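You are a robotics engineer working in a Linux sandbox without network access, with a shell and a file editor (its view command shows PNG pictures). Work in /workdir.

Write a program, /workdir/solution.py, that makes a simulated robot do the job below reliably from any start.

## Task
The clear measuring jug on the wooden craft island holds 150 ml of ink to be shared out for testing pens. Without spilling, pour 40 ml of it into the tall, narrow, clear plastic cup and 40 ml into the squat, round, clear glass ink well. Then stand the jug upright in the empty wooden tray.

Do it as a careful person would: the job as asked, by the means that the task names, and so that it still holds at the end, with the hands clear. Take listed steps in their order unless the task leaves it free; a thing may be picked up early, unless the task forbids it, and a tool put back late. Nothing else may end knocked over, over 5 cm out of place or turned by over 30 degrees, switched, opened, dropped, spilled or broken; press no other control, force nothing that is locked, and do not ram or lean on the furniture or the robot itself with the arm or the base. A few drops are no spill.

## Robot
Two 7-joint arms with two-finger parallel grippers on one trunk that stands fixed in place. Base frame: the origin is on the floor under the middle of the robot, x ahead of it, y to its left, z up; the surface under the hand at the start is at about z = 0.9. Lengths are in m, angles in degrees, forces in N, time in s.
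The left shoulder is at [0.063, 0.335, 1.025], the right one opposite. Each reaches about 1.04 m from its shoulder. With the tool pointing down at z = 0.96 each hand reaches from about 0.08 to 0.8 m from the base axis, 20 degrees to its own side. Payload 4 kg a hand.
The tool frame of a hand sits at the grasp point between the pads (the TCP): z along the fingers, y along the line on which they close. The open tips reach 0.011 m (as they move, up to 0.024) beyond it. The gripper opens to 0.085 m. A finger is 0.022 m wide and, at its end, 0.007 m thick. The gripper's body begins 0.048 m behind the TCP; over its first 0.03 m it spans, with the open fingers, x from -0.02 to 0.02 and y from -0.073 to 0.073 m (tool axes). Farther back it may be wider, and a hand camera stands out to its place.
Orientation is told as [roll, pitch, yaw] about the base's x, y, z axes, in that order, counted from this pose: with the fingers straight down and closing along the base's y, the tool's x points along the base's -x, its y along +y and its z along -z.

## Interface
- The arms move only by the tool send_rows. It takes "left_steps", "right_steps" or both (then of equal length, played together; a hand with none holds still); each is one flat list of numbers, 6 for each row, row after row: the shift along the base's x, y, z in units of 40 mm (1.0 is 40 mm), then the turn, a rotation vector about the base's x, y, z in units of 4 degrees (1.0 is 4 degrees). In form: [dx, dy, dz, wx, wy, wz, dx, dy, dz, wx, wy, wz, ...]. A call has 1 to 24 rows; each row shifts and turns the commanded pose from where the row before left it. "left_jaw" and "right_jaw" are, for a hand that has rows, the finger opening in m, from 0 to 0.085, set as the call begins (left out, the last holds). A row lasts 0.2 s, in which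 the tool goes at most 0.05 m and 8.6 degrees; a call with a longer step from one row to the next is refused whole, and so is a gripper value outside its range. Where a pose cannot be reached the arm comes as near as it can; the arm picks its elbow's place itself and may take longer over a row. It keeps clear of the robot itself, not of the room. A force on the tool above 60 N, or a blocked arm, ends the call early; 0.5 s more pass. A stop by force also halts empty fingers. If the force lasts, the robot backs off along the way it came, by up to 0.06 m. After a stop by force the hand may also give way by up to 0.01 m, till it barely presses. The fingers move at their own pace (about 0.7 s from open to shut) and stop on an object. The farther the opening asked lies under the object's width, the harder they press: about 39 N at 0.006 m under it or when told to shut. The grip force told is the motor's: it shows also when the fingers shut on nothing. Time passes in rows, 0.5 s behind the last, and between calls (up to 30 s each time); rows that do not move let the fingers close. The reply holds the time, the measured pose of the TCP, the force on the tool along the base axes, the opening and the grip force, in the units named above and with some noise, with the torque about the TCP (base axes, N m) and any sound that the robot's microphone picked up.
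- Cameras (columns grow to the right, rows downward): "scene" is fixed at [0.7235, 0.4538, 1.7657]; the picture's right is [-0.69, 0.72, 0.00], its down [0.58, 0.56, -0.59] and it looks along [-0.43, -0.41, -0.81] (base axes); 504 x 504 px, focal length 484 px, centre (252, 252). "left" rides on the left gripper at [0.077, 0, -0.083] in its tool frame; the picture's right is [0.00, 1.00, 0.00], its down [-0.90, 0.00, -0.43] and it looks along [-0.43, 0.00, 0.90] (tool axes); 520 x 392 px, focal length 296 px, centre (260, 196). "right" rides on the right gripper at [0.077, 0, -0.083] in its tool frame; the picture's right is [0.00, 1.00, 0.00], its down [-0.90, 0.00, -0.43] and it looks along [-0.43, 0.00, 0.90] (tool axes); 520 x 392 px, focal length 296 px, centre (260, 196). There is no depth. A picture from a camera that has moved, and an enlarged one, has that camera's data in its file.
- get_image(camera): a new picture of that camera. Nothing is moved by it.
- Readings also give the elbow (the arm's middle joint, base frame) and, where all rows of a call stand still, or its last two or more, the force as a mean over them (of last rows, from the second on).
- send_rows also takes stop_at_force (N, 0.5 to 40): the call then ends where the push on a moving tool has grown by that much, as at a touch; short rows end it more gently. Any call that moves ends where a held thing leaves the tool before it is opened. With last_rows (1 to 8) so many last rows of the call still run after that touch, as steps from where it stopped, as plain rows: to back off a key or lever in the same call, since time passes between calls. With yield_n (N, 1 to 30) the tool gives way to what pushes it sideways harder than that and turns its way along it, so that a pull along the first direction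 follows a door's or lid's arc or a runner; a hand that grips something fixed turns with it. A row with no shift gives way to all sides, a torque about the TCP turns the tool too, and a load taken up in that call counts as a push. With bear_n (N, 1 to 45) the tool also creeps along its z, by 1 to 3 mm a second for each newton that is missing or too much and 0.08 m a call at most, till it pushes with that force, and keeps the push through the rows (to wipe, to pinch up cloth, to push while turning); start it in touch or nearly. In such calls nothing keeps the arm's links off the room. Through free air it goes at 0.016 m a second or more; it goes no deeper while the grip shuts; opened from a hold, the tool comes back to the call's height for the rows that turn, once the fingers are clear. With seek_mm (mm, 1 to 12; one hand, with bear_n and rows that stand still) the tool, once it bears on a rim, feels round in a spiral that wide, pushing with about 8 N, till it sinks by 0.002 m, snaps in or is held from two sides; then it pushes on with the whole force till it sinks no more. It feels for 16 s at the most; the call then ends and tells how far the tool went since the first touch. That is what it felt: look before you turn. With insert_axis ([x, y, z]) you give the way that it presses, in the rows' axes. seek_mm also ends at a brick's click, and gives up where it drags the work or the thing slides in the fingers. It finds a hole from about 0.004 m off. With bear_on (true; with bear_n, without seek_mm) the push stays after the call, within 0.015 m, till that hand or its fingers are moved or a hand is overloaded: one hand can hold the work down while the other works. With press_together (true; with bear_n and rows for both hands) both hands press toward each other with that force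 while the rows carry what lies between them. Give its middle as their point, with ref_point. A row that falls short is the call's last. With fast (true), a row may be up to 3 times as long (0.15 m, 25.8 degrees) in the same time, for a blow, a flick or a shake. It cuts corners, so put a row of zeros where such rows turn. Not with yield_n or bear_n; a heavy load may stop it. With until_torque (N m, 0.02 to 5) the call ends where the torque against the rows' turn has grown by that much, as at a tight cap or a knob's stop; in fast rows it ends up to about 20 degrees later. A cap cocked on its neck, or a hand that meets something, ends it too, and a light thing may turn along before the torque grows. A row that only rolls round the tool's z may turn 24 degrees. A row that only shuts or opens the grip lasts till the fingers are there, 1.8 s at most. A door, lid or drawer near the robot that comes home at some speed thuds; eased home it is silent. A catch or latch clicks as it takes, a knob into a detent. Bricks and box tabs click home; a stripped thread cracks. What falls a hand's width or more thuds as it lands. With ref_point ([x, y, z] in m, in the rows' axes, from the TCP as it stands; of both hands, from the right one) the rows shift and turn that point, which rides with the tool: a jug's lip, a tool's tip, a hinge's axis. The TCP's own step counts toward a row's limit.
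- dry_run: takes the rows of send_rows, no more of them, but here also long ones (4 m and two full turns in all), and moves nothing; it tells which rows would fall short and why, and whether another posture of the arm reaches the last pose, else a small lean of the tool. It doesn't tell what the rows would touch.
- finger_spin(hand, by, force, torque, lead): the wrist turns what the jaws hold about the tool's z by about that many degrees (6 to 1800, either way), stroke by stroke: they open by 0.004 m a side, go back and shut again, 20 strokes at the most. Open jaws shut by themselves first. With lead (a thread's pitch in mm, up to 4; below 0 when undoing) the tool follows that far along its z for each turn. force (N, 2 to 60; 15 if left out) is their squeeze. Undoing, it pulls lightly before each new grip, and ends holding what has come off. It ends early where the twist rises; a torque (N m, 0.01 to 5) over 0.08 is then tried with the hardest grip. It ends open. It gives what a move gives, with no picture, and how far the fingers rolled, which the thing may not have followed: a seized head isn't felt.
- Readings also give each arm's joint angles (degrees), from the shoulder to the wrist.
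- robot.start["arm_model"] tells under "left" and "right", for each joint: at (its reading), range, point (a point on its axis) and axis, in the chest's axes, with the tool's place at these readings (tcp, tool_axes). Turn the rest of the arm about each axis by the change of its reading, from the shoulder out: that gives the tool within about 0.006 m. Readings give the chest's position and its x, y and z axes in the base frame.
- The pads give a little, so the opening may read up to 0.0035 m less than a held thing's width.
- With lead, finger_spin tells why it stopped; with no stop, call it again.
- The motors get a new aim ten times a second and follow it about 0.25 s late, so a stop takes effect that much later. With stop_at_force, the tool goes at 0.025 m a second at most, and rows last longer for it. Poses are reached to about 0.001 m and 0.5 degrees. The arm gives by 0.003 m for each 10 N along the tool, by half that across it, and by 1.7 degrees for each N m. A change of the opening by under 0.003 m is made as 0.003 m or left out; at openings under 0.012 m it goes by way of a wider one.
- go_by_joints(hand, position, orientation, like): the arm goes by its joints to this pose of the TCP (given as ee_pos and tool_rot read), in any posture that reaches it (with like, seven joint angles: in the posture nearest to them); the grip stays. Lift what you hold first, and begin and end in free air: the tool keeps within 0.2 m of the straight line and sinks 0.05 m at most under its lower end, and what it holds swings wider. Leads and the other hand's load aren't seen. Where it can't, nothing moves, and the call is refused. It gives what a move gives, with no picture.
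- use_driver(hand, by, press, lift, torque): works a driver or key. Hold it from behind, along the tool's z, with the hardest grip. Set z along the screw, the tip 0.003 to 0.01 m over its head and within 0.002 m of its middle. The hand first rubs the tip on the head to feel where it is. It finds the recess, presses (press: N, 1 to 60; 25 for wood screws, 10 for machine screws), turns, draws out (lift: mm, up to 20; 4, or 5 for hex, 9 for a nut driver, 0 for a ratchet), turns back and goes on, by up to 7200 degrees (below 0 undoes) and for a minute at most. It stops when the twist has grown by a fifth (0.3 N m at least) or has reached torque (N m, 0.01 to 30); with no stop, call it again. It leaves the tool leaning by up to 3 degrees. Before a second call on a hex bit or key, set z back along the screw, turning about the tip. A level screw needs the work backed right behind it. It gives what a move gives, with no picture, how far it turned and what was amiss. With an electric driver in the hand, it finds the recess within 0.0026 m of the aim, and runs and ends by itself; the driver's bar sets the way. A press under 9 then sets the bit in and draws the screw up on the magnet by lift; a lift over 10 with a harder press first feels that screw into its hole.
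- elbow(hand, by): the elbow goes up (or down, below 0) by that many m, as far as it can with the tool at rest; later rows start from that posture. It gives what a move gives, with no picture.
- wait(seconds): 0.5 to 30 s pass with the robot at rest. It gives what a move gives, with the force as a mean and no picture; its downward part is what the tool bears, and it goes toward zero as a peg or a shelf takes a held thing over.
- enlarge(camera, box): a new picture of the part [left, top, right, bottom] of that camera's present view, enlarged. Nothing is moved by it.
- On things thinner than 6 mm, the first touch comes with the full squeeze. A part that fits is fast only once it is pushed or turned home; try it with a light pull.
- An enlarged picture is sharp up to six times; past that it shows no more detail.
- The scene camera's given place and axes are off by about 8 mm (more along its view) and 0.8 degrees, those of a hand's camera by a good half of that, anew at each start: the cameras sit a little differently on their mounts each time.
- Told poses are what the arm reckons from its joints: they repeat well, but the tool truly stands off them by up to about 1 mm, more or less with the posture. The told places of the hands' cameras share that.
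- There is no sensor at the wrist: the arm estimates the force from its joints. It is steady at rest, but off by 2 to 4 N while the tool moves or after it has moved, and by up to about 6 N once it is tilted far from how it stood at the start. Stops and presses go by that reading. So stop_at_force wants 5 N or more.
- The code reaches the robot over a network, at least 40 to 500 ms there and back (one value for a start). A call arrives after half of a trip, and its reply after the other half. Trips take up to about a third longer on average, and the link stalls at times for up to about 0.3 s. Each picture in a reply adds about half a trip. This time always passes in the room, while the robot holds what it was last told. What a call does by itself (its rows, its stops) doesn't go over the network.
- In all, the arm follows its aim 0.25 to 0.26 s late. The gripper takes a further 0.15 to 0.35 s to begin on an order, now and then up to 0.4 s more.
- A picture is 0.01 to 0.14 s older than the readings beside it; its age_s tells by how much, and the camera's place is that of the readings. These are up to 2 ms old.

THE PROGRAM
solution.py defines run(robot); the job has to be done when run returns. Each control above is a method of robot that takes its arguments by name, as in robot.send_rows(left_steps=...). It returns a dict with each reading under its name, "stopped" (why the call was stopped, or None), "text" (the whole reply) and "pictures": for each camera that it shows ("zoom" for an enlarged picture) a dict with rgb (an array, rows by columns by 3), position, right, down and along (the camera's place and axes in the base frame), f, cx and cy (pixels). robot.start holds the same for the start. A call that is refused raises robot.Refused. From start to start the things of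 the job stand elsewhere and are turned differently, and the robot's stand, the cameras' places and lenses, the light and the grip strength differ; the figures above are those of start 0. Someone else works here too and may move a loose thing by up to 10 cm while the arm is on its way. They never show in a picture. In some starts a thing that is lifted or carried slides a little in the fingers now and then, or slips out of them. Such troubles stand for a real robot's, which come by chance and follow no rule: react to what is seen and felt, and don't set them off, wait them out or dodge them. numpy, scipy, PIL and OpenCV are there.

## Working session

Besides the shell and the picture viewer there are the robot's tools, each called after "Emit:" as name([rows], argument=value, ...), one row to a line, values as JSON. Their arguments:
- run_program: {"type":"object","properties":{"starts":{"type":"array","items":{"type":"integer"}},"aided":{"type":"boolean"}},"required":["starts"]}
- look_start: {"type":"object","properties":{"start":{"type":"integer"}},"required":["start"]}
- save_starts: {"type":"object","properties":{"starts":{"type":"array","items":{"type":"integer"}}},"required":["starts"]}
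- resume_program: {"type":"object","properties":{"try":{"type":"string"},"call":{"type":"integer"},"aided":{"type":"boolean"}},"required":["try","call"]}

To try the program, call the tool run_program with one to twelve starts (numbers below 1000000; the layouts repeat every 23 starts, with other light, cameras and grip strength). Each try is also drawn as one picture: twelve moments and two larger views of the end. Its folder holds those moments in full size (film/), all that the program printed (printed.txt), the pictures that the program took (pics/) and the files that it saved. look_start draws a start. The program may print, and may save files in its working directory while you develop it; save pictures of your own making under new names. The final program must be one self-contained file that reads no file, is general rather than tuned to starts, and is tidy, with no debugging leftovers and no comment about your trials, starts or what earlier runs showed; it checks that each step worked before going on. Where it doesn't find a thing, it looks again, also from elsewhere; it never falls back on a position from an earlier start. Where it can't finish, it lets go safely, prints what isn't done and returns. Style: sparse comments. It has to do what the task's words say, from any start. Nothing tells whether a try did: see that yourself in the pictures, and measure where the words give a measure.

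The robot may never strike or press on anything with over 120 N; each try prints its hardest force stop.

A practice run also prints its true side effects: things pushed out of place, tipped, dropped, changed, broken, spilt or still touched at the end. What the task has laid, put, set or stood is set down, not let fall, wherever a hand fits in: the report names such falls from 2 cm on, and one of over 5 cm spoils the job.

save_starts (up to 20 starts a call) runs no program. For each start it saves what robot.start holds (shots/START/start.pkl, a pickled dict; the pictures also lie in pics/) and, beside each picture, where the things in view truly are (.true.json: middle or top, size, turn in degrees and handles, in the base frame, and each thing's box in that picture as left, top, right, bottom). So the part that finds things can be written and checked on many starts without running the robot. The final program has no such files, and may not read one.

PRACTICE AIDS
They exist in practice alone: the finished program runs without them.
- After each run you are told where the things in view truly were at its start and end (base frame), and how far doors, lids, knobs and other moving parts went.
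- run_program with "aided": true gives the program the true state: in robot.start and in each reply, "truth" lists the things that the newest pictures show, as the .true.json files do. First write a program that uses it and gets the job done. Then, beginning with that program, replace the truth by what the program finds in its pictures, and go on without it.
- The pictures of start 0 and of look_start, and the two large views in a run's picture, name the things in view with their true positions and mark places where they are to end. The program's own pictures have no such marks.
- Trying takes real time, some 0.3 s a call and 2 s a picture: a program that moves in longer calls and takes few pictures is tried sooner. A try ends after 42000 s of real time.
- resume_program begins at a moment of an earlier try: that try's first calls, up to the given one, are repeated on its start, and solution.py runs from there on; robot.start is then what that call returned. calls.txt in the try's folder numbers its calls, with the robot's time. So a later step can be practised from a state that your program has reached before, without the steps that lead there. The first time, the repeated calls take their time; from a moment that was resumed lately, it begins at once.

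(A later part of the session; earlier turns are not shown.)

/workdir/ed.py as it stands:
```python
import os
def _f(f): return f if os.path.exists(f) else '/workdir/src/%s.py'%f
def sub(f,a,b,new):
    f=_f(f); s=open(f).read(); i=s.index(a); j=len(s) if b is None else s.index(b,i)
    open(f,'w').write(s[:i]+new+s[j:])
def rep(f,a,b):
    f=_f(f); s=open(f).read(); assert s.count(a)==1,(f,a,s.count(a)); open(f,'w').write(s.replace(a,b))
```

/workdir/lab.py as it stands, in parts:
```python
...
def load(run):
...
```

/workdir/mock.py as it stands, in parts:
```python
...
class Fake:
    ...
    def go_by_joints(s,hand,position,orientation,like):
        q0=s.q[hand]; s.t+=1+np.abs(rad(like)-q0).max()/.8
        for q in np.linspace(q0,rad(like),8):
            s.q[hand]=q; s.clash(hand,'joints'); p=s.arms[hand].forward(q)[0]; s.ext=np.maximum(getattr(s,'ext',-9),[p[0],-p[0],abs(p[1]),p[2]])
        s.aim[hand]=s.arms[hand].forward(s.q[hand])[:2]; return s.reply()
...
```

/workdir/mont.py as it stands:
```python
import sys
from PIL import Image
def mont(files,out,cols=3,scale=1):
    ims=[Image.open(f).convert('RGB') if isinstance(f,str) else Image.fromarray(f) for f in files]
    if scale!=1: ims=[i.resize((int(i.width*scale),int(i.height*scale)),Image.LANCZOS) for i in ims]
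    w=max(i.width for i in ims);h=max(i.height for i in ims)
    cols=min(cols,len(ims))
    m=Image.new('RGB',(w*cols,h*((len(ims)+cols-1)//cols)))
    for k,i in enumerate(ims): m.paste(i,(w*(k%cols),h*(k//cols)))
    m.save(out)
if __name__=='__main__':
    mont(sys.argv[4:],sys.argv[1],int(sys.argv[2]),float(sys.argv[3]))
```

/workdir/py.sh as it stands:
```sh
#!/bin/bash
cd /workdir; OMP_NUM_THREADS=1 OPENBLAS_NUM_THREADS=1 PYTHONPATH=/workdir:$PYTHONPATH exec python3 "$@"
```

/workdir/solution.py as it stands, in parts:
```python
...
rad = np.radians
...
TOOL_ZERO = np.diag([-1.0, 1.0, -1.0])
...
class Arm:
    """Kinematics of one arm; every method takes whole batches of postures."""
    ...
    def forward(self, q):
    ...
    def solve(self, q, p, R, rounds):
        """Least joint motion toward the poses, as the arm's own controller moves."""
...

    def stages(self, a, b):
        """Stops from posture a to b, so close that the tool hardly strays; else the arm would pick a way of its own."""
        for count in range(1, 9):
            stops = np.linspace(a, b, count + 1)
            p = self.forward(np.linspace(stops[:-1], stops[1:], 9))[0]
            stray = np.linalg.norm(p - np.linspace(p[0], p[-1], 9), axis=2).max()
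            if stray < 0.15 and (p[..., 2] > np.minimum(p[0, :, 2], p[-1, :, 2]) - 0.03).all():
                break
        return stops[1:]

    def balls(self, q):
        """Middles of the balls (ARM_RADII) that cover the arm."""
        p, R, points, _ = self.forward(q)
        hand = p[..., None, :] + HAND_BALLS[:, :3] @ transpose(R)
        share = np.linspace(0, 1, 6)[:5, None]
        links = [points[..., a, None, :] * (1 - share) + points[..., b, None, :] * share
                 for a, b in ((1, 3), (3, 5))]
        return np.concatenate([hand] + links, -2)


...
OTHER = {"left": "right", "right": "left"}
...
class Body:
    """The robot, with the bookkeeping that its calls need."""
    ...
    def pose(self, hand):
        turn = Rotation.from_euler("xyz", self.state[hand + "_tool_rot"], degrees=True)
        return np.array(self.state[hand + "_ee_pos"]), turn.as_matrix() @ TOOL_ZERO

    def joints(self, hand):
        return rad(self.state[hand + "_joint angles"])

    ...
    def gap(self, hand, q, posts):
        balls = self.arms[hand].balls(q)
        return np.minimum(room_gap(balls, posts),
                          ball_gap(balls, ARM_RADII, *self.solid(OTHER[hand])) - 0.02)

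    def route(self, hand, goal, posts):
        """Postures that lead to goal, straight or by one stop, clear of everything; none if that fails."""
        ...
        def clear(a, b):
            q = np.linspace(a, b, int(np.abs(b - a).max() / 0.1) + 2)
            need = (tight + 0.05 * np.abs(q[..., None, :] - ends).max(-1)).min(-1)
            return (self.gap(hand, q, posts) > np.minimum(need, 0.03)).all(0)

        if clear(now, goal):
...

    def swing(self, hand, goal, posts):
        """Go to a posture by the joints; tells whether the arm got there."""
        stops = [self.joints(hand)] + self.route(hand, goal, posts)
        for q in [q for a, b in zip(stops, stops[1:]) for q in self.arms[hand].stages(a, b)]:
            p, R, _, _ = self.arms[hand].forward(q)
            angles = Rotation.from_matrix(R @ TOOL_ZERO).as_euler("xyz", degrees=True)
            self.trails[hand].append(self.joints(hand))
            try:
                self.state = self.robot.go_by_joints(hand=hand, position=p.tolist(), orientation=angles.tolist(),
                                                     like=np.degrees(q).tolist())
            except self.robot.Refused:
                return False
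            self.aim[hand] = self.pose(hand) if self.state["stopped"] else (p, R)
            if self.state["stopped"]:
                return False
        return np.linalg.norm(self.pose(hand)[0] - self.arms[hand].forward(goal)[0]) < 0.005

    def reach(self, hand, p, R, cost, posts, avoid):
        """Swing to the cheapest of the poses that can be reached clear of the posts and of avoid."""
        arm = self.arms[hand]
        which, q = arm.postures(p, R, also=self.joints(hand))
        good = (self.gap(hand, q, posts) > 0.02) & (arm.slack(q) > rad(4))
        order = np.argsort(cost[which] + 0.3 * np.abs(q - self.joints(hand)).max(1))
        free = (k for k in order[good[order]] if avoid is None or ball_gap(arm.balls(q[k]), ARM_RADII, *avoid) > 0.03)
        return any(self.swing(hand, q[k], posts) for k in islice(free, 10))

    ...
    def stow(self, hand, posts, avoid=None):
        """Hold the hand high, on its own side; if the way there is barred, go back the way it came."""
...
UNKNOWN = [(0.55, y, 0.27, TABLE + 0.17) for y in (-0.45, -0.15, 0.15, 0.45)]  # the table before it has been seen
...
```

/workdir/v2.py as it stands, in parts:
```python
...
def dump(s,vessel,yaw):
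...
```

View /workdir/tmp/a.png

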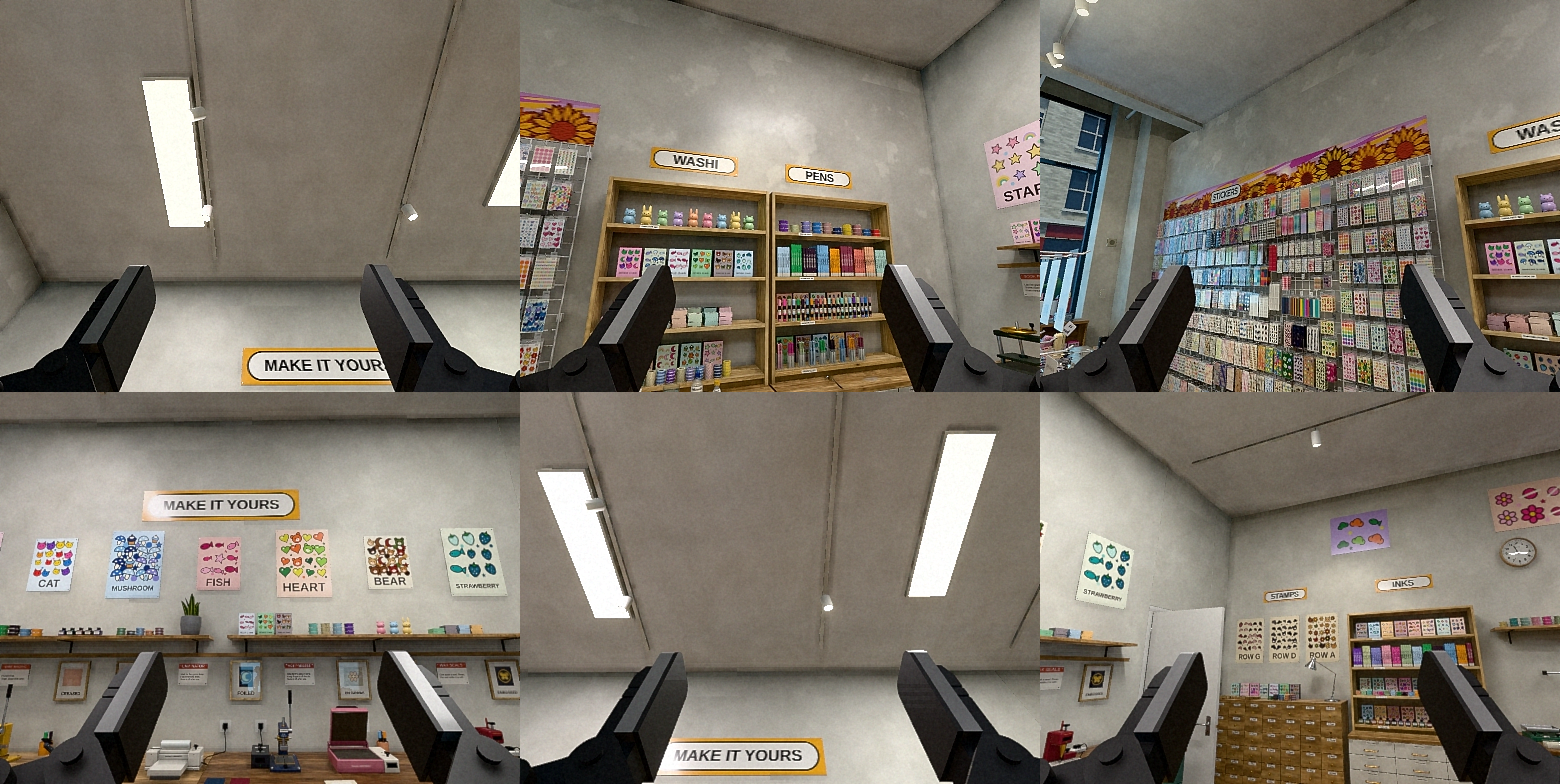

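```bash
cd /workdir; cat > dev.py <<'E'
import pickle as _pk, time as _time
class Logged:
    def __init__(s,robot):
        s._r=robot; s.start=robot.start; s.Refused=robot.Refused; s.log=[('start',{},robot.start)]; s.tag=''; s.t0=_time.time()
    def __getattr__(s,n):
        f=getattr(s._r,n)
        def g(**k):
            t=_time.time()
            try: r=f(**k)
            except s.Refused as e: s.log.append(('refused:'+n,k,{'text':'REFUSED '+str(e)})); raise
            r['_real']=_time.time()-t; s.log.append((n+':'+str(s.tag),k,r)); return r
        return g
    def save(s): _pk.dump(s.log,open('log.pkl','wb'))
E
cat > tmp/mk.py <<'E'
from lab import *
pairs=[]
for d in sorted(glob.glob('runs/018_*')):
    L=pickle.load(open(d+'/log.pkl','rb')); prev=None; arms={h:Arm(L[0][2],h) for h in OTHER}
    for n,k,r in L:
        if n.startswith('go_by') and prev is not None:
            h=k['hand']; a=rad(prev[h+'_joint angles']); b=rad(k['like'])
            if len(arms[h].stages(a,b))>1: pairs.append((h,np.degrees(a).round().tolist(),np.degrees(b).round().tolist()))
        if 'left_joint angles' in r: prev=r
print(len(pairs))
open('tmp/flip.py','w').write('''
PAIRS=%r
def run(robot):
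    import os; n=int(os.getcwd().split('start')[-1]); r=Logged(robot); b=Body(r); out=''
    for hand in OTHER: b.stow(hand,UNKNOWN,(np.array([[.4,0,1.2]]),np.array([.2])))
    for hand,p,q in PAIRS[(n//23)%%3::3]:
        arm=b.arms[hand]
        for x in (p,q):
            x=rad(x); P,R,_,_=arm.forward(x); P[2]=max(P[2],1.13); x=arm.solve(x[None],P[None],R[None],8)[0][0]
            k=len(r.log); ok=b.swing(hand,x,[(.5,y,.25,1.04) for y in (-.3,0,.3)]); out+='%%s%%d '%%('ok' if ok else 'NO',len(r.log)-k)
        b.stow(hand,UNKNOWN,(np.array([[.4,0,1.2]]),np.array([.2])))
    print(out); r.save()
'''%pairs)
E
./py.sh tmp/mk.py; cat src/*.py dev.py tmp/flip.py > solution.py
```

```text
38
```

Emit:
run_program(starts=[8,31,54], aided=true)

```text
start 8: the program ran to its end; ended at 346 s after 75 calls; force stops 0; side effects: none; picture: runs/020_start8/film.png
truly, at the start (base frame, m): measuring jug middle [0.503, 0.285, 0.972], turned 89.0 degrees; pen cup middle [0.406, 0.109, 0.942], turned 153.0 degrees; ink well middle [0.526, 0.129, 0.923], turned -138.0 degrees; finished work tray middle [0.387, -0.098, 0.917], turned 160.0 degrees; paste pump middle [0.449, -0.36, 1.044], slid to -0.0 (shut 0.0, open 0.013); swatch card middle [0.65, -0.01, 0.901], turned 0.0 degrees; ink swab middle [0.6, 0.134, 0.904], turned 90.0 degrees; paste dispenser middle [0.43, -0.36, 0.956], turned 90.0 degrees; blue paint cake middle [0.75, -0.09, 0.908], turned 0.0 degrees; paste pot middle [0.53, -0.36, 0.923], turned 0.0 degrees; yellow paint cake middle [0.75, -0.19, 0.908], turned 0.0 degrees; wrapping cloth middle [0.46, 0.57, 0.9], its own corners [[0.299, 0.391, 0.9], [0.639, 0.409, 0.9], [0.621, 0.749, 0.9], [0.281, 0.731, 0.9]], 100% lying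 open; art eraser middle [0.78, 0.03, 0.906], turned 70.0 degrees
truly, at the end (base frame, m): measuring jug middle [0.503, 0.285, 0.972], turned 89.0 degrees; pen cup middle [0.406, 0.109, 0.942], turned 153.0 degrees; ink well middle [0.526, 0.129, 0.923], turned -138.0 degrees; finished work tray middle [0.387, -0.098, 0.917], turned 160.0 degrees; paste pump middle [0.449, -0.36, 1.044], slid to -0.0 (shut 0.0, open 0.013); paste dispenser middle [0.43, -0.36, 0.956], turned 90.0 degrees; paste pot middle [0.53, -0.36, 0.923], turned 0.0 degrees; wrapping cloth middle [0.46, 0.57, 0.9], its own corners [[0.299, 0.391, 0.9], [0.639, 0.409, 0.9], [0.621, 0.749, 0.9], [0.281, 0.731, 0.9]], 100% lying open
truly, parts that move: paste pump slides from 0 (shut) to 13 (open) mm: -0 at the start, -0 to -0 on the way, -0 at the end
ok1 ok3 NO2 ok1 ok1 ok2 ok2 ok2 ok1 ok2 ok3 NO2 ok3 ok3 NO2 ok1 ok2 NO2 ok3 ok3 ok1 ok2 ok1 NO1 ok1 ok3

start 31: the program ran to its end; ended at 321 s after 76 calls; force stops 0; side effects: none; picture: runs/020_start31/film.png
truly, at the start (base frame, m): measuring jug middle [0.503, 0.285, 0.972], turned 89.0 degrees; pen cup middle [0.406, 0.109, 0.942], turned 153.0 degrees; ink well middle [0.526, 0.129, 0.923], turned -138.0 degrees; finished work tray middle [0.387, -0.098, 0.917], turned 160.0 degrees; paste pump middle [0.449, -0.36, 1.044], slid to -0.0 (shut 0.0, open 0.013); paste dispenser middle [0.43, -0.36, 0.956], turned 90.0 degrees; ink swab middle [0.6, 0.134, 0.904], turned 90.0 degrees; wrapping cloth middle [0.46, 0.57, 0.9], its own corners [[0.299, 0.391, 0.9], [0.639, 0.409, 0.9], [0.621, 0.749, 0.9], [0.281, 0.731, 0.9]], 100% lying open; swatch card middle [0.65, -0.01, 0.901], turned 0.0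 degrees; paste pot middle [0.53, -0.36, 0.923], turned 0.0 degrees
truly, at the end (base frame, m): measuring jug middle [0.503, 0.285, 0.972], turned 89.0 degrees; pen cup middle [0.406, 0.109, 0.942], turned 153.0 degrees; ink well middle [0.526, 0.129, 0.923], turned -138.0 degrees; finished work tray middle [0.387, -0.098, 0.917], turned 160.0 degrees; paste pump middle [0.449, -0.36, 1.044], slid to -0.0 (shut 0.0, open 0.013); paste dispenser middle [0.43, -0.36, 0.956], turned 90.0 degrees; paste pot middle [0.53, -0.36, 0.923], turned 0.0 degrees; wrapping cloth middle [0.46, 0.57, 0.9], its own corners [[0.299, 0.391, 0.9], [0.639, 0.409, 0.9], [0.621, 0.749, 0.9], [0.281, 0.731, 0.9]], 100% lying open
truly, parts that move: paste pump slides from 0 (shut) to 13 (open) mm: -0 at the start, -0 to -0 on the way, -0 at the end
ok1 ok2 ok1 ok2 ok1 ok3 ok1 ok2 NO2 ok1 ok3 ok3 ok1 ok2 ok2 ok2 ok3 ok2 ok3 ok3 ok3 ok3 ok1 ok2 ok3 ok2

start 54: the program ran to its end; ended at 331 s after 77 calls; force stops 0; side effects: none; picture: runs/020_start54/film.png
truly, at the start (base frame, m): measuring jug middle [0.503, 0.285, 0.972], turned 89.0 degrees; pen cup middle [0.406, 0.109, 0.942], turned 153.0 degrees; ink well middle [0.526, 0.129, 0.923], turned -138.0 degrees; finished work tray middle [0.387, -0.098, 0.917], turned 160.0 degrees; paste pump middle [0.449, -0.36, 1.044], slid to -0.0 (shut 0.0, open 0.013); paste dispenser middle [0.43, -0.36, 0.956], turned 90.0 degrees; swatch card middle [0.65, -0.01, 0.901], turned 0.0 degrees; ink swab middle [0.6, 0.134, 0.904], turned 90.0 degrees; wrapping cloth middle [0.46, 0.57, 0.9], its own corners [[0.299, 0.391, 0.9], [0.639, 0.409, 0.9], [0.621, 0.749, 0.9], [0.281, 0.731, 0.9]], 100% lying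 open; paste pot middle [0.53, -0.36, 0.923], turned 0.0 degrees
truly, at the end (base frame, m): measuring jug middle [0.503, 0.285, 0.972], turned 89.0 degrees; pen cup middle [0.406, 0.109, 0.942], turned 153.0 degrees; ink well middle [0.526, 0.129, 0.923], turned -138.0 degrees; finished work tray middle [0.387, -0.098, 0.917], turned 160.0 degrees; paste pump middle [0.449, -0.36, 1.044], slid to -0.0 (shut 0.0, open 0.013); paste dispenser middle [0.43, -0.36, 0.956], turned 90.0 degrees; paste pot middle [0.53, -0.36, 0.923], turned 0.0 degrees; wrapping cloth middle [0.46, 0.57, 0.9], its own corners [[0.299, 0.391, 0.9], [0.639, 0.409, 0.9], [0.621, 0.749, 0.9], [0.281, 0.731, 0.9]], 100% lying open
truly, parts that move: paste pump slides from 0 (shut) to 13 (open) mm: -0 at the start, -0 to -0 on the way, -0 at the end
ok4 ok2 ok3 ok2 ok3 ok4 ok3 ok2 ok1 ok3 ok1 ok2 ok1 ok2 ok1 ok3 ok1 ok2 ok1 ok2 ok1 ok2 ok2 ok2
```

```bash
cd /workdir; cat > tmp/g6.py <<'E'
from lab import *
for d in sorted(glob.glob('runs/%s_*'%sys.argv[1])):
    L=pickle.load(open(d+'/log.pkl','rb')); prev=None; arms={h:Arm(L[0][2],h) for h in OTHER}
    for n,k,r in L:
        if 'go_by' in n:
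            h=k['hand']; a=np.array(prev[h+'_joint angles']); like=np.array(k['like'])
            if n.startswith('refused'): print(d[-3:],h,a.round().astype(int),like.round().astype(int),np.round(k['position'],2),r['text'][:200])
            else:
                b=np.array(r[h+'_joint angles']); miss=np.abs(b-like).max(); res=r['time_s']-prev['time_s']-.052*np.abs(a-b).max()
                if miss>15 or 'lean' in r['text'] or r['stopped']: print(d[-3:],h,a.round().astype(int),like.round().astype(int),'->',b.round().astype(int),'res %.1f'%res,r['stopped'],[l for l in r['text'].split('\n') if 'lean' in l])
        if 'left_joint angles' in r: prev=r
E
./py.sh tmp/g6.py 020
```

```text
t31 left [ -6  21  -6  56  35  36 -69] [  8  46 -12  42  72 -32 -77] [ 0.87 -0.01  1.42] REFUSED it found no way there; nothing moved
t54 left [  39   13   52   79   66   -8 -161] [  65   -2   56   91   -2   82 -153] -> [  48   -1   40   91   -3   82 -152] res 0.7 None []
t54 left [  13  -17    3   89    0   99 -170] [  53  -36   58   98   68   16 -116] -> [ 46 -30  60  98  38   9 -91] res 0.7 None []
t54 left [-16  -3   4  69   0 106 -62] [-117   13  -61   83   68   -8  -83] -> [-74   6  -6  84  72 -19 -99] res 0.7 None []
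rt8 left [-13  18  -9  63  38  37 -77] [ -3  39 -17  58  77 -32 -74] [0.86 0.09 1.36] REFUSED it found no way there; nothing moved
rt8 left [ -94   31 -114   88  -70 -100  -32] [ -70   41  -76   86   31 -101  -45] [0.43 0.59 1.62] REFUSED it found no way there; nothing moved
rt8 left [ 36 -21  35  81  39  58 -38] [ 93 -39  72  93  77  10 -44] -> [ 86 -17  95  94  91 -21 -78] res 0.9 None []
rt8 left [ -7   0  -9  77  26  48 -41] [  0   2 -23  87  52 -12 -37] [0.62 0.05 1.5 ] REFUSED it found no way there; nothing moved
rt8 left [-13  11 -33  77 -69 -94  -1] [ -23   38  -36   63   30 -102  -38] [0.56 0.34 1.64] REFUSED it found no way there; nothing moved
rt8 left [ -92   -3  -67   76  -10   99 -136] [ -73   32  -57   63   63   -3 -107] [0.68 0.78 1.49] REFUSED it found no way there; nothing moved
rt8 left [ -26   -2   -5   68    0  106 -135] [ -31    0  -36   75   -2   96 -165] -> [ -13    0  -18   76   -2   96 -165] res 1.1 None []
```

```bash
cd /workdir; cat > tmp/g7.py <<'E'
from lab import *
rows=[]
for d in sorted(glob.glob('runs/020_*')):
    L=pickle.load(open(d+'/log.pkl','rb')); prev=None; arms={h:Arm(L[0][2],h) for h in OTHER}
    for n,k,r in L:
        if 'go_by' in n:
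            h=k['hand']; a=np.array(prev[h+'_joint angles']); like=np.array(k['like']); p,R,_,_=arms[h].forward(rad(like))
            b=np.array(r.get(h+'_joint angles',like))
            if p[2]>1.33 or R[2,2]>0: rows.append((R[2,2],'%s %s %s %s z%.2f up%.2f miss%.0f res%.1f %s'%('REF' if n.startswith('ref') else 'ok ',h[0],a.round().astype(int),like.round().astype(int),p[2],R[2,2],np.abs(b-like).max(),r.get('time_s',0)-prev['time_s']-.052*np.abs(a-b).max() if 'time_s' in r else 0,np.round(k['orientation']).astype(int))))
        if 'left_joint angles' in r: prev=r
for r in sorted(rows): print(r[1])
E
./py.sh tmp/g7.py
```

```text
ok  l [-158  -37 -112   42  141 -116  -22] [-110   -8  -69   34  144 -108   27] z1.48 up-0.73 miss3 res0.9 [  9 -42 -15]
ok  l [-114   -7  -72   33  144 -109   27] [ -63   22  -26   26  147 -100   76] z1.44 up-0.62 miss4 res0.7 [ 36 -41 -64]
ok  l [-12  -1 -50  68  44  26 -22] [-16  -2 -25  68  22  66 -22] z1.38 up-0.61 miss7 res1.0 [  -6   52 -170]
ok  l [-26  -3  -5  69   0 106 -82] [-20  -2 -29  68  21  66 -52] z1.38 up-0.60 miss10 res1.0 [  30   46 -125]
ok  l [-10  -2 -48  68  44  25 -22] [-15  -3 -24  69  22  66 -22] z1.39 up-0.60 miss6 res0.9 [  -6   53 -171]
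ok  l [ -45  -19  -49   82  -17  101 -168] [ -80   -3  -54   83   25   46 -126] z1.33 up-0.52 miss4 res0.9 [ 59  -2 -40]
ok  l [-46  10 -31  96  65 -11 -36] [-22 -10 -29  70  19  64 -36] z1.43 up-0.50 miss1 res0.7 [  18   58 -143]
ok  l [-18  -3   2  69   0 106 -45] [ -9   0 -10  78  26  47 -41] z1.36 up-0.49 miss2 res1.1 [  19   59 -137]
ok  l [-26  21 -49  94  40   4 -14] [-28   0 -39  70   7  49  -6] z1.41 up-0.47 miss3 res1.0 [ -3  62 172]
ok  l [ 93 -39  73  93  74   9 -46] [ 37 -21  36  81  39  58 -47] z1.41 up-0.46 miss1 res0.5 [  35   56 -112]
ok  l [-22  -3  -2  69   0 106 -32] [ 35 -21  35  81  38  58 -38] z1.42 up-0.46 miss1 res0.5 [  22   60 -127]
ok  l [-24  -3  -4  69   0 106 -80] [-14  18 -11  63  39  37 -77] z1.36 up-0.37 miss2 res1.0 [ 58  46 -88]
ok  l [ 55 -37  75  95  90 -10 -60] [ 18 -20  37  82  45  48 -61] z1.45 up-0.31 miss3 res0.8 [ 57  55 -70]
ok  l [-21  -3  -1  69   0 106 -62] [ -6  21  -6  56  36  37 -70] z1.39 up-0.30 miss1 res0.9 [ 61  51 -92]
ok  l [-84 -19 -54  56  72  -4  75] [-122  -28  -85   49  109  -60   25] z1.51 up-0.25 miss4 res0.7 [-12 -75  -6]
ok  l [-22  -3  -2  69   0 106 -22] [ -9   6  17  71  46  38 -69] z1.45 up-0.22 miss3 res0.9 [ 58  65 -66]
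ok  l [ 73 -22  16 101 -71 -31 -34] [ 26 -13   8  85 -36  38 -34] z1.46 up-0.22 miss1 res0.9 [  77   19 -135]
ok  l [   0    4  -19   71   -2   96 -163] [ 39  -9  -1  86 -36  32 -98] z1.45 up-0.21 miss1 res0.9 [  73  -43 -136]
ok  l [ -75  -20  -33   86  -20  106 -124] [-91   3 -31  94  53   9 -94] z1.35 up-0.20 miss8 res0.9 [ 72  47 -37]
ok  l [-19  -3   1  69   0 106  76] [-8  7 18 69 44 37 -5] z1.46 up-0.20 miss2 res0.7 [-72  48 155]
ok  r [  41   13    2   71   56   27 -119] [ 68  17  27  67 113 -35 -86] z1.40 up-0.19 miss3 res0.9 [ 71  55 -33]
ok  l [-103   26  -25  102  125  -90  -62] [-62  11 -12  85  63   8 -62] z1.35 up-0.18 miss3 res0.7 [   7   80 -117]
ok  l [-116   23 -154   90 -167 -102  -17] [ -93   32 -115   88  -68 -102  -31] z1.41 up-0.18 miss2 res0.9 [ 76 -43   1]
ok  r [ 52  11  18  34  93  -2 -41] [ 22  28 -22  31  55  53 -32] z1.51 up-0.18 miss1 res0.7 [  22   79 -156]
ok  l [-45   6 -45  76 -55  37 -30] [ -80   14 -100   83 -111  -33  -23] z1.43 up-0.17 miss2 res0.8 [ 72 -57 -66]
ok  l [-11  -3   8  69   1 106 -35] [-46   6 -46  76 -55  37 -29] z1.45 up-0.16 miss1 res1.0 [  81    2 -121]
ok  r [  12    8  -25   76    0   88 -152] [  40   13    1   71   56   27 -119] z1.42 up-0.16 miss1 res0.9 [-80  27 112]
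ok  l [-26  -3  -6  69   0 106 -42] [-20  -5 -14  75 -55  43 -14] z1.51 up-0.13 miss6 res0.8 [  82   26 -121]
ok  l [-16   7 -34  72 -54  29 -68] [ -19   15  -48   68 -107  -37   30] z1.46 up-0.12 miss3 res0.9 [ 83   1 -83]
ok  l [-101  -26  -44   60   85   13  -79] [-60 -15 -22  64  43  60 -80] z1.59 up-0.11 miss0 res1.0 [ 80  46 -21]
ok  l [ -25   -3   -4   69    0  106 -135] [ -63  -14  -26   64   44   60 -117] z1.59 up-0.10 miss1 res0.9 [ 84  11 -14]
ok  l [ -17   17  -46   65 -104  -35   -7] [-19   7 -24  67 -51  35  -8] z1.50 up-0.10 miss1 res0.8 [  84   30 -125]
ok  l [ -35  -23  -23   89  -14  104 -151] [ -28   -6  -39   81  -61   34 -103] z1.49 up-0.09 miss4 res0.7 [  76  -67 -116]
ok  l [-12  22 -54  62 -96 -39  50] [-16  10 -28  65 -47  33  50] z1.50 up-0.09 miss1 res0.8 [-11  85 133]
ok  l [ -25   -6  -36   80  -60   34 -104] [ -22   10  -55   72 -107  -36  -56] z1.48 up-0.09 miss1 res0.9 [ 51 -82 -50]
ok  l [-33   5 -56  73 -55  29 -90] [-22  20 -71  65 -98 -42 -20] z1.49 up-0.09 miss2 res0.8 [ 82 -51 -89]
ok  l [ -22   14  -43   66 -107  -34  128] [-21   5 -21  68 -53  36 127] z1.51 up-0.08 miss3 res1.0 [-85  15  62]
ok  l [-18  -3   2  69   0 106 -79] [-28   4  -9  78  22  13 -52] z1.46 up-0.08 miss1 res1.0 [ 81  59 -73]
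ok  l [ -13    0  -18   76   -2   96 -165] [-16   7 -33  72 -55  29 -67] z1.49 up-0.07 miss1 res0.8 [  85  -34 -128]
ok  r [ 57  14  35  65 114 -30 -54] [ 18   5  17  67  57  38 -54] z1.52 up-0.07 miss3 res0.9 [ 13  86 163]
ok  l [ -16   27  -71   64 -154 -106   -8] [ -17   17  -47   66 -103  -35   -8] z1.48 up-0.07 miss1 res0.8 [ 85 -36 -82]
ok  l [-10  -3   9  69   1 106 172] [-47 -11 -22  62  37  51 123] z1.61 up-0.06 miss1 res0.8 [-82 -64 136]
ok  r [-18  -3   2  69   0 106 138] [20  5 18 67 57 38 74] z1.52 up-0.06 miss2 res0.9 [  86  -39 -117]
ok  l [  -8   35  -82   58 -142 -112   50] [-12  23 -55  62 -94 -39  50] z1.48 up-0.05 miss2 res0.8 [ 87  23 -92]
ok  l [ -23   22  -64   65 -159 -104  127] [ -22   14  -43   66 -106  -34  127] z1.49 up-0.05 miss1 res1.0 [-72  81 119]
ok  r [18  6 16 67 58 39 74] [ 58  14  35  65 114 -29  10] z1.49 up-0.05 miss2 res0.8 [ 86 -44 -37]
ok  r [ 95  22  52  63 171 -97 -54] [ 57  13  34  65 114 -29 -54] z1.49 up-0.04 miss1 res1.0 [ 88  19 -41]
ok  l [ -68  -26  -26   68   32   53 -117] [-69   3 -30  95  72 -15 -77] z1.39 up-0.03 miss5 res0.7 [ 75  82 -81]
ok  l [  13  -17    3   89    0   99 -170] [  53  -36   58   98   68   16 -116] z1.42 up-0.03 miss30 res0.7 [ 88  11 -75]
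ok  l [-40  20 -44 108  64 -32 -20] [-62   4 -40  90  38  -2 -15] z1.42 up-0.03 miss3 res0.7 [-86  70 115]
ok  l [ -50  -10  -49   80  -10   98 -161] [-36   5 -60  73 -54  28 -90] z1.52 up-0.01 miss4 res0.7 [  89  -56 -136]
ok  l [-12   6  14  71  47  38 -70] [   3   14   35   74   91  -30 -115] z1.46 up-0.00 miss1 res0.9 [ 89  75 -90]
ok  l [ 86 -17  95  94  91 -21 -78] [150 -57 110 106 116 -39 -50] z1.13 up0.00 miss1 res0.8 [ 91  88 177]
ok  l [-64   2 -25  95  71 -16 -76] [-71  32 -35 122 112 -84 -36] z1.13 up0.00 miss1 res0.9 [  93   88 -152]
ok  l [-34  24 -42  89 -98   5  76] [-68  58 -61  89 -35  91 116] z1.13 up0.00 miss0 res1.0 [-92  88  -9]
ok  l [  -5   26  -19   74   49   30 -100] [  3  56 -48  80 103 -45 -52] z1.13 up0.01 miss2 res0.7 [ 104   88 -172]
ok  l [150 -58 109 106 117 -38 -51] [ 93 -40  72  93  78  10 -49] z1.41 up0.01 miss3 res0.6 [ 94  81 -99]
ok  l [-15  30 -30  88  73 -11 -51] [-11  47 -43  97 111 -69 -48] z1.13 up0.01 miss1 res0.9 [-117   89  -49]
ok  l [-18   9 -30 119  45 -20 -61] [-18  35 -48 126  86 -61 -22] z1.13 up0.01 miss0 res0.9 [-112   88  -30]
ok  l [ -19   29  -21   77   60   11 -107] [-52  56 -49  82 126 -76 -64] z1.13 up0.01 miss3 res0.9 [ 108   88 -151]
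ok  l [  15   22   52   76  138  -97 -163] [  -3    6   12   86   65   -8 -164] z1.44 up0.02 miss3 res1.0 [ 91  -8 -82]
ok  l [ 36 -21  35  81  39  58 -38] [ 93 -39  72  93  77  10 -44] z1.41 up0.02 miss34 res0.9 [103  85 -90]
ok  r [ 31  14  13  53 110 -36  45] [ 5  6  5 61 55 36 45] z1.57 up0.02 miss4 res0.9 [  91   -4 -119]
ok  l [-9  7 16 68 45 38 -6] [  4  18  36  68  89 -31 -86] z1.47 up0.03 miss3 res0.8 [-96  75  82]
ok  l [ -94   31 -114   88  -70 -100  -32] [-57  14 -57  78 -35   3 -32] z1.47 up0.03 miss2 res1.2 [ 92  12 -91]
ok  r [-10  -3  10  69   1 106 144] [ 12   6  11  61  56  36 111] z1.58 up0.03 miss1 res1.0 [  95  -71 -124]
ok  l [-28  -3  -7  69   0 106  51] [ -67  -26  -26   68   33   53 -118] z1.64 up0.05 miss2 res0.6 [ 93   4 -21]
ok  l [-48  14 -18  40 100 -32  75] [-35   6 -10  54  50  37  76] z1.62 up0.05 miss4 res0.8 [-93 -26 144]
ok  l [ -7   0  -9  77  26  48 -41] [-10  -1 -48  68  44  26 -22] z1.58 up0.06 miss2 res0.9 [-101   71   60]
ok  l [-10  -2 -20  68  22  66 -52] [-14  -2 -52  68  43  25 -21] z1.59 up0.08 miss4 res1.1 [-104   70   56]
ok  l [ -76   -3  -51   82   26   47 -126] [-116   13  -60   83   68   -8  -83] z1.46 up0.08 miss1 res1.0 [101  64 -30]
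ok  l [  16   28   52   68  134  -99 -167] [  40   13   54   80   66   -9 -160] z1.47 up0.08 miss1 res0.8 [ 95   6 -86]
ok  l [-16  -3   4  69   0 106 -62] [-117   13  -61   83   68   -8  -83] z1.47 up0.09 miss56 res0.7 [101  64 -30]
ok  r [ 11   6  10  61  56  36 110] [ 33  14  13  53 111 -35  78] z1.59 up0.11 miss1 res0.9 [-107  -69  159]
ok  r [  54   23   16   45  166 -105   45] [ 30  14  11  53 110 -35  45] z1.59 up0.11 miss2 res1.0 [116 -75 -63]
REF l [-13  18  -9  63  38  37 -77] [ -3  39 -17  58  77 -32 -74] z1.36 up0.12 miss0 res0.0 [132  80 -89]
ok  l [-101  -25  -47   60   89   15  -99] [-140  -37  -68   55  133  -32  -82] z1.60 up0.14 miss4 res0.9 [-98  -8 133]
ok  l [-14  -5  -8  76 -55  42 -14] [ -15   -8  -22   82 -110  -20   15] z1.57 up0.14 miss2 res0.9 [ 98  -6 -79]
ok  l [-13  11 -33  77 -69 -94  -1] [-17   4 -16  73 -34   6  -1] z1.56 up0.14 miss1 res1.2 [104  53 -82]
ok  l [-12  -3   7  69   0 106 171] [-20  14 -32  55  90  51  30] z1.60 up0.14 miss5 res0.8 [-98  -7 134]
REF l [ -7   0  -9  77  26  48 -41] [  0   2 -23  87  52 -12 -37] z1.50 up0.15 miss0 res0.0 [-120   72   29]
ok  l [-149  -32 -102   57  146 -112  -59] [-106  -22  -68   61   97  -39  -59] z1.64 up0.16 miss1 res1.0 [-100   13   80]
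REF l [ -92   -3  -67   76  -10   99 -136] [ -73   32  -57   63   63   -3 -107] z1.49 up0.18 miss0 res0.0 [101  20 -64]
ok  l [ 93 -55 112 108 136 -67 -61] [ 55 -37  74  95  91  -9 -61] z1.45 up0.19 miss1 res0.7 [153  78 -16]
ok  r [ 96  22  51  63 171 -97 -54] [ 79  -5  51  36 134 -56 -50] z1.77 up0.20 miss5 res0.9 [102 -13 -29]
ok  l [-106  -23  -68   61   97  -40  -59] [-63 -13 -34  65  49  33 -59] z1.69 up0.24 miss1 res0.8 [136  70   7]
ok  l [  -8  -14  -36   90 -166  -87   36] [-16  12 -36  77 -68 -95  -1] z1.54 up0.25 miss3 res0.9 [105  -6 -15]
ok  l [ 40 -10   0  86 -35  31 -99] [ 77 -23  18 101 -71 -33 -33] z1.56 up0.27 miss4 res0.9 [ 108  -28 -124]
ok  l [-17  14 -27  55  88  50  30] [-84  -8 -68  56 119 -30 -16] z1.71 up0.27 miss1 res0.9 [-109  -32   87]
REF l [ -6  21  -6  56  35  36 -69] [  8  46 -12  42  72 -32 -77] z1.42 up0.28 miss0 res0.0 [154  72 -73]
ok  l [-22  -3  -2  69   0 106 -22] [-17  -9 -20  79 -84   9   8] z1.63 up0.30 miss1 res0.9 [108  19 -97]
ok  l [ -64   22  -30   26  150 -100   76] [-49  14 -20  40 100 -31  76] z1.77 up0.48 miss2 res0.8 [ 163  -60 -163]
ok  l [-46 -11 -22  62  37  51 123] [-84 -20 -54  55  73  -4  74] z1.85 up0.69 miss1 res0.8 [-173  -46 -180]
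ok  r [ 73  -4  48  36 132 -56 -50] [ 50  11  14  34  95  -1 -41] z1.88 up0.71 miss3 res0.9 [139  21 -26]
ok  l [ -63  -14  -25   64   45   60 -118] [-102  -26  -47   60   89   14 -100] z1.86 up0.76 miss1 res1.1 [-179   40   59]
ok  l [-140  -38  -66   55  129  -33  -80] [-100  -26  -44   60   86   13  -80] z1.86 up0.77 miss1 res1.0 [-166   38   82]
REF l [-13  11 -33  77 -69 -94  -1] [ -23   38  -36   63   30 -102  -38] z1.64 up0.98 miss0 res0.0 [-168    0  -48]
REF l [ -94   31 -114   88  -70 -100  -32] [ -70   41  -76   86   31 -101  -45] z1.62 up0.99 miss0 res0.0 [178 -10 -50]
```

```bash
cd /workdir; cat > tmp/e3.py <<'E'
from ed import *
sub('b_arm','    def stages(','    def balls(','''    def stages(self, a, b):
        """Into how many stages a swing has to be cut for the tool to stray little in each."""
        for count in range(1, 9):
            stops = np.linspace(a, b, count + 1)
            p = self.forward(np.linspace(stops[:-1], stops[1:], 9))[0]
            stray = np.linalg.norm(p - np.linspace(p[0], p[-1], 9), axis=2).max()
            if stray < 0.14 and (p[..., 2] > np.minimum(p[0, :, 2], p[-1, :, 2]) - 0.03).all():
                break
        return count

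''')
sub('d_robot','    def swing(','    def reach(','''    def go(self, hand, q):
        """Ask for a posture; tells whether the arm took the order."""
        p, R, _, _ = self.arms[hand].forward(q)
        angles = Rotation.from_matrix(R @ TOOL_ZERO).as_euler("xyz", degrees=True)
        try:
            self.state = self.robot.go_by_joints(hand=hand, position=p.tolist(), orientation=angles.tolist(),
                                                 like=np.degrees(q).tolist())
        except self.robot.Refused:
            return False
        self.aim[hand] = self.pose(hand) if self.state["stopped"] else (p, R)
        return True

    def swing(self, hand, goal, posts):
        """Go to a posture, in stages, or the arm would pick a way of its own; tells whether it got there."""
        for end in self.route(hand, goal, posts):
            now = self.joints(hand)
            count = self.arms[hand].stages(now, end)
            self.trails[hand].append(now)
            for stage in range(1, count):
                stops = (now + (end - now) * (stage + shift) / count for shift in (0, 0.2, -0.2, 0.4, -0.4))
                if any(self.go(hand, q) for q in stops) and self.state["stopped"]:
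                    return False
            if not self.go(hand, end) or self.state["stopped"]:
                return False
        return np.linalg.norm(self.pose(hand)[0] - self.arms[hand].forward(goal)[0]) < 0.005

''')
rep('d_robot','''            return (self.gap(hand, q, posts) > np.minimum(need, 0.03)).all(0)
''','''            upturned = arm.forward(q)[1][..., 2, 2] > 0.85
            return ((self.gap(hand, q, posts) > np.minimum(need, 0.03)) & ~upturned).all(0)
''')
rep('tmp/mk.py','len(arms[h].stages(a,b))>1','arms[h].stages(a,b)>1')
E
./py.sh tmp/e3.py; ./py.sh tmp/mk.py; cat src/*.py dev.py tmp/flip.py > solution.py
```

```text
39
```

Emit:
run_program(starts=[8,31,54], aided=true)

```text
start 8: the program ran to its end; ended at 382 s after 90 calls; force stops 0; side effects: none; picture: runs/021_start8/film.png
truly, at the start (base frame, m): measuring jug middle [0.503, 0.285, 0.972], turned 89.0 degrees; pen cup middle [0.406, 0.109, 0.942], turned 153.0 degrees; ink well middle [0.526, 0.129, 0.923], turned -138.0 degrees; finished work tray middle [0.387, -0.098, 0.917], turned 160.0 degrees; paste pump middle [0.449, -0.36, 1.044], slid to -0.0 (shut 0.0, open 0.013); swatch card middle [0.65, -0.01, 0.901], turned 0.0 degrees; ink swab middle [0.6, 0.134, 0.904], turned 90.0 degrees; paste dispenser middle [0.43, -0.36, 0.956], turned 90.0 degrees; blue paint cake middle [0.75, -0.09, 0.908], turned 0.0 degrees; paste pot middle [0.53, -0.36, 0.923], turned 0.0 degrees; yellow paint cake middle [0.75, -0.19, 0.908], turned 0.0 degrees; wrapping cloth middle [0.46, 0.57, 0.9], its own corners [[0.299, 0.391, 0.9], [0.639, 0.409, 0.9], [0.621, 0.749, 0.9], [0.281, 0.731, 0.9]], 100% lying open; art eraser middle [0.78, 0.03, 0.906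], turned 70.0 degrees
truly, at the end (base frame, m): measuring jug middle [0.503, 0.285, 0.972], turned 89.0 degrees; pen cup middle [0.406, 0.109, 0.942], turned 153.0 degrees; ink well middle [0.526, 0.129, 0.923], turned -138.0 degrees; finished work tray middle [0.387, -0.098, 0.917], turned 160.0 degrees; paste pump middle [0.449, -0.36, 1.044], slid to -0.0 (shut 0.0, open 0.013); paste dispenser middle [0.43, -0.36, 0.956], turned 90.0 degrees; paste pot middle [0.53, -0.36, 0.923], turned 0.0 degrees; wrapping cloth middle [0.46, 0.57, 0.9], its own corners [[0.299, 0.391, 0.9], [0.639, 0.409, 0.9], [0.621, 0.749, 0.9], [0.281, 0.731, 0.9]], 100% lying open
truly, parts that move: paste pump slides from 0 (shut) to 13 (open) mm: -0 at the start, -0 to -0 on the way, -0 at the end
ok1 ok3 ok5 ok3 ok1 ok2 ok2 ok2 ok1 ok2 ok3 ok4 ok3 ok3 ok3 ok2 ok3 NO4 ok3 ok3 ok1 ok2 ok1 ok2 ok3 ok3

start 31: the program ran to its end; ended at 372 s after 91 calls; force stops 0; side effects: none; picture: runs/021_start31/film.png
truly, at the start (base frame, m): measuring jug middle [0.503, 0.285, 0.972], turned 89.0 degrees; pen cup middle [0.406, 0.109, 0.942], turned 153.0 degrees; ink well middle [0.526, 0.129, 0.923], turned -138.0 degrees; finished work tray middle [0.387, -0.098, 0.917], turned 160.0 degrees; paste pump middle [0.449, -0.36, 1.044], slid to -0.0 (shut 0.0, open 0.013); paste dispenser middle [0.43, -0.36, 0.956], turned 90.0 degrees; ink swab middle [0.6, 0.134, 0.904], turned 90.0 degrees; wrapping cloth middle [0.46, 0.57, 0.9], its own corners [[0.299, 0.391, 0.9], [0.639, 0.409, 0.9], [0.621, 0.749, 0.9], [0.281, 0.731, 0.9]], 100% lying open; swatch card middle [0.65, -0.01, 0.901], turned 0.0 degrees; paste pot middle [0.53, -0.36, 0.923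], turned 0.0 degrees
truly, at the end (base frame, m): measuring jug middle [0.503, 0.285, 0.972], turned 89.0 degrees; pen cup middle [0.406, 0.109, 0.942], turned 153.0 degrees; ink well middle [0.526, 0.129, 0.923], turned -138.0 degrees; finished work tray middle [0.387, -0.098, 0.917], turned 160.0 degrees; paste pump middle [0.449, -0.36, 1.044], slid to -0.0 (shut 0.0, open 0.013); paste dispenser middle [0.43, -0.36, 0.956], turned 90.0 degrees; paste pot middle [0.53, -0.36, 0.923], turned 0.0 degrees; wrapping cloth middle [0.46, 0.57, 0.9], its own corners [[0.299, 0.391, 0.9], [0.639, 0.409, 0.9], [0.621, 0.749, 0.9], [0.281, 0.731, 0.9]], 100% lying open
truly, parts that move: paste pump slides from 0 (shut) to 13 (open) mm: -0 at the start, -0 to -0 on the way, -0 at the end
ok1 ok3 ok1 ok2 ok1 ok3 ok1 ok2 ok7 ok3 ok3 ok3 ok1 ok2 ok2 ok2 ok3 ok2 ok3 ok3 ok3 ok3 ok1 ok7 ok1 ok3

start 54: the program ran to its end; ended at 349 s after 84 calls; force stops 0; side effects: none; picture: runs/021_start54/film.png
truly, at the start (base frame, m): measuring jug middle [0.503, 0.285, 0.972], turned 89.0 degrees; pen cup middle [0.406, 0.109, 0.942], turned 153.0 degrees; ink well middle [0.526, 0.129, 0.923], turned -138.0 degrees; finished work tray middle [0.387, -0.098, 0.917], turned 160.0 degrees; paste pump middle [0.449, -0.36, 1.044], slid to -0.0 (shut 0.0, open 0.013); paste dispenser middle [0.43, -0.36, 0.956], turned 90.0 degrees; swatch card middle [0.65, -0.01, 0.901], turned 0.0 degrees; ink swab middle [0.6, 0.134, 0.904], turned 90.0 degrees; wrapping cloth middle [0.46, 0.57, 0.9], its own corners [[0.299, 0.391, 0.9], [0.639, 0.409, 0.9], [0.621, 0.749, 0.9], [0.281, 0.731, 0.9]], 100% lying open; paste pot middle [0.53, -0.36, 0.923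], turned 0.0 degrees
truly, at the end (base frame, m): measuring jug middle [0.503, 0.285, 0.972], turned 89.0 degrees; pen cup middle [0.406, 0.109, 0.942], turned 153.0 degrees; ink well middle [0.526, 0.129, 0.923], turned -138.0 degrees; finished work tray middle [0.387, -0.098, 0.917], turned 160.0 degrees; paste pump middle [0.449, -0.36, 1.044], slid to -0.0 (shut 0.0, open 0.013); paste dispenser middle [0.43, -0.36, 0.956], turned 90.0 degrees; paste pot middle [0.53, -0.36, 0.923], turned 0.0 degrees; wrapping cloth middle [0.46, 0.57, 0.9], its own corners [[0.299, 0.391, 0.9], [0.639, 0.409, 0.9], [0.621, 0.749, 0.9], [0.281, 0.731, 0.9]], 100% lying open
truly, parts that move: paste pump slides from 0 (shut) to 13 (open) mm: -0 at the start, -0 to -0 on the way, -0 at the end
ok4 ok2 ok3 ok2 ok3 ok4 ok3 ok2 ok1 ok3 ok1 ok2 ok1 ok2 ok1 ok3 ok1 ok2 ok1 ok2 ok2 ok2 ok2 ok2 ok3 ok2
```

```bash
cd /workdir; ./py.sh tmp/g6.py 021
```

```text
t31 left [ -6  21  -6  56  35  36 -69] [  8  46 -12  42  72 -32 -77] [ 0.86 -0.01  1.42] REFUSED it found no way there; nothing moved
t31 left [ -6  21  -6  56  35  36 -69] [ 11  50 -13  40  79 -46 -78] [ 0.81 -0.1   1.38] REFUSED it found no way there; nothing moved
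t31 left [ -6  21  -6  56  35  36 -69] [  5  41 -11  45  65 -19 -75] [0.9  0.09 1.45] REFUSED it found no way there; nothing moved
t31 left [ -6  21  -6  56  35  36 -69] [ 14  55 -14  37  87 -60 -80] [ 0.73 -0.17  1.32] REFUSED it found no way there; nothing moved
t31 left [ -6  21  -6  56  35  36 -69] [  2  36 -10  48  58  -5 -74] [0.91 0.2  1.46] REFUSED it found no way there; nothing moved
t31 left [ -78   20  -58   67   38   30 -117] [-66  44 -53  58  88 -37 -98] [0.74 0.67 1.46] REFUSED it found no way there; nothing moved
t31 left [ -78   20  -58   67   38   30 -117] [-64  48 -52  56  98 -51 -94] [0.75 0.61 1.42] REFUSED it found no way there; nothing moved
t31 left [ -78   20  -58   67   38   30 -117] [ -69   39  -54   60   78  -24 -101] [0.73 0.73 1.49] REFUSED it found no way there; nothing moved
t31 left [ -78   20  -58   67   38   30 -117] [-61  53 -51  54 108 -64 -90] [0.73 0.55 1.36] REFUSED it found no way there; nothing moved
t31 left [ -78   20  -58   67   38   30 -117] [ -71   34  -56   62   68  -10 -105] [0.7  0.77 1.49] REFUSED it found no way there; nothing moved
t31 left [-27  -3  -7  68   0 106 -76] [ -31    0  -36   75   -2   96 -165] -> [ -16    0  -21   75   -2   96 -165] res 0.9 None []
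t54 left [  39   13   52   80   65   -9 -158] [  65   -2   56   91   -2   82 -153] -> [  48   -1   40   91   -3   82 -153] res 0.8 None []
t54 left [  13  -17    3   89    0   99 -170] [  53  -36   58   99   68   16 -116] -> [ 43 -28  60  99  12   7 -67] res 0.9 None []
t54 left [-14  -3   6  69   0 106 -62] [-117   13  -61   83   68   -8  -83] -> [ -73    6   -4   84   74  -19 -101] res 0.6 None []
rt8 left [-12  18  -8  64  38  37 -77] [ -3  39 -17  58  77 -32 -74] [0.86 0.08 1.35] REFUSED it found no way there; nothing moved
rt8 left [-12  18  -8  64  38  37 -77] [ -1  44 -18  57  85 -46 -74] [ 0.81 -0.    1.31] REFUSED it found no way there; nothing moved
rt8 left [ 33 -21  32  81  40  58 -57] [ 91 -39  70  93  77  10 -53] -> [ 82 -23  84  94  97 -14 -88] res 1.0 None []
rt8 left [  -9  -14  -36   90 -167  -87   36] [-18  19 -26  79 -60 -75  -5] [0.63 0.59 1.49] REFUSED it found no way there; nothing moved
rt8 left [  -9  -14  -36   90 -167  -87   36] [-19  26 -24  76 -39 -73 -13] [0.68 0.58 1.52] REFUSED it found no way there; nothing moved
rt8 left [-14  12 -26  81 -82 -77   3] [-26  53 -16  67  47 -64 -47] [0.89 0.41 1.27] REFUSED it found no way there; nothing moved
```

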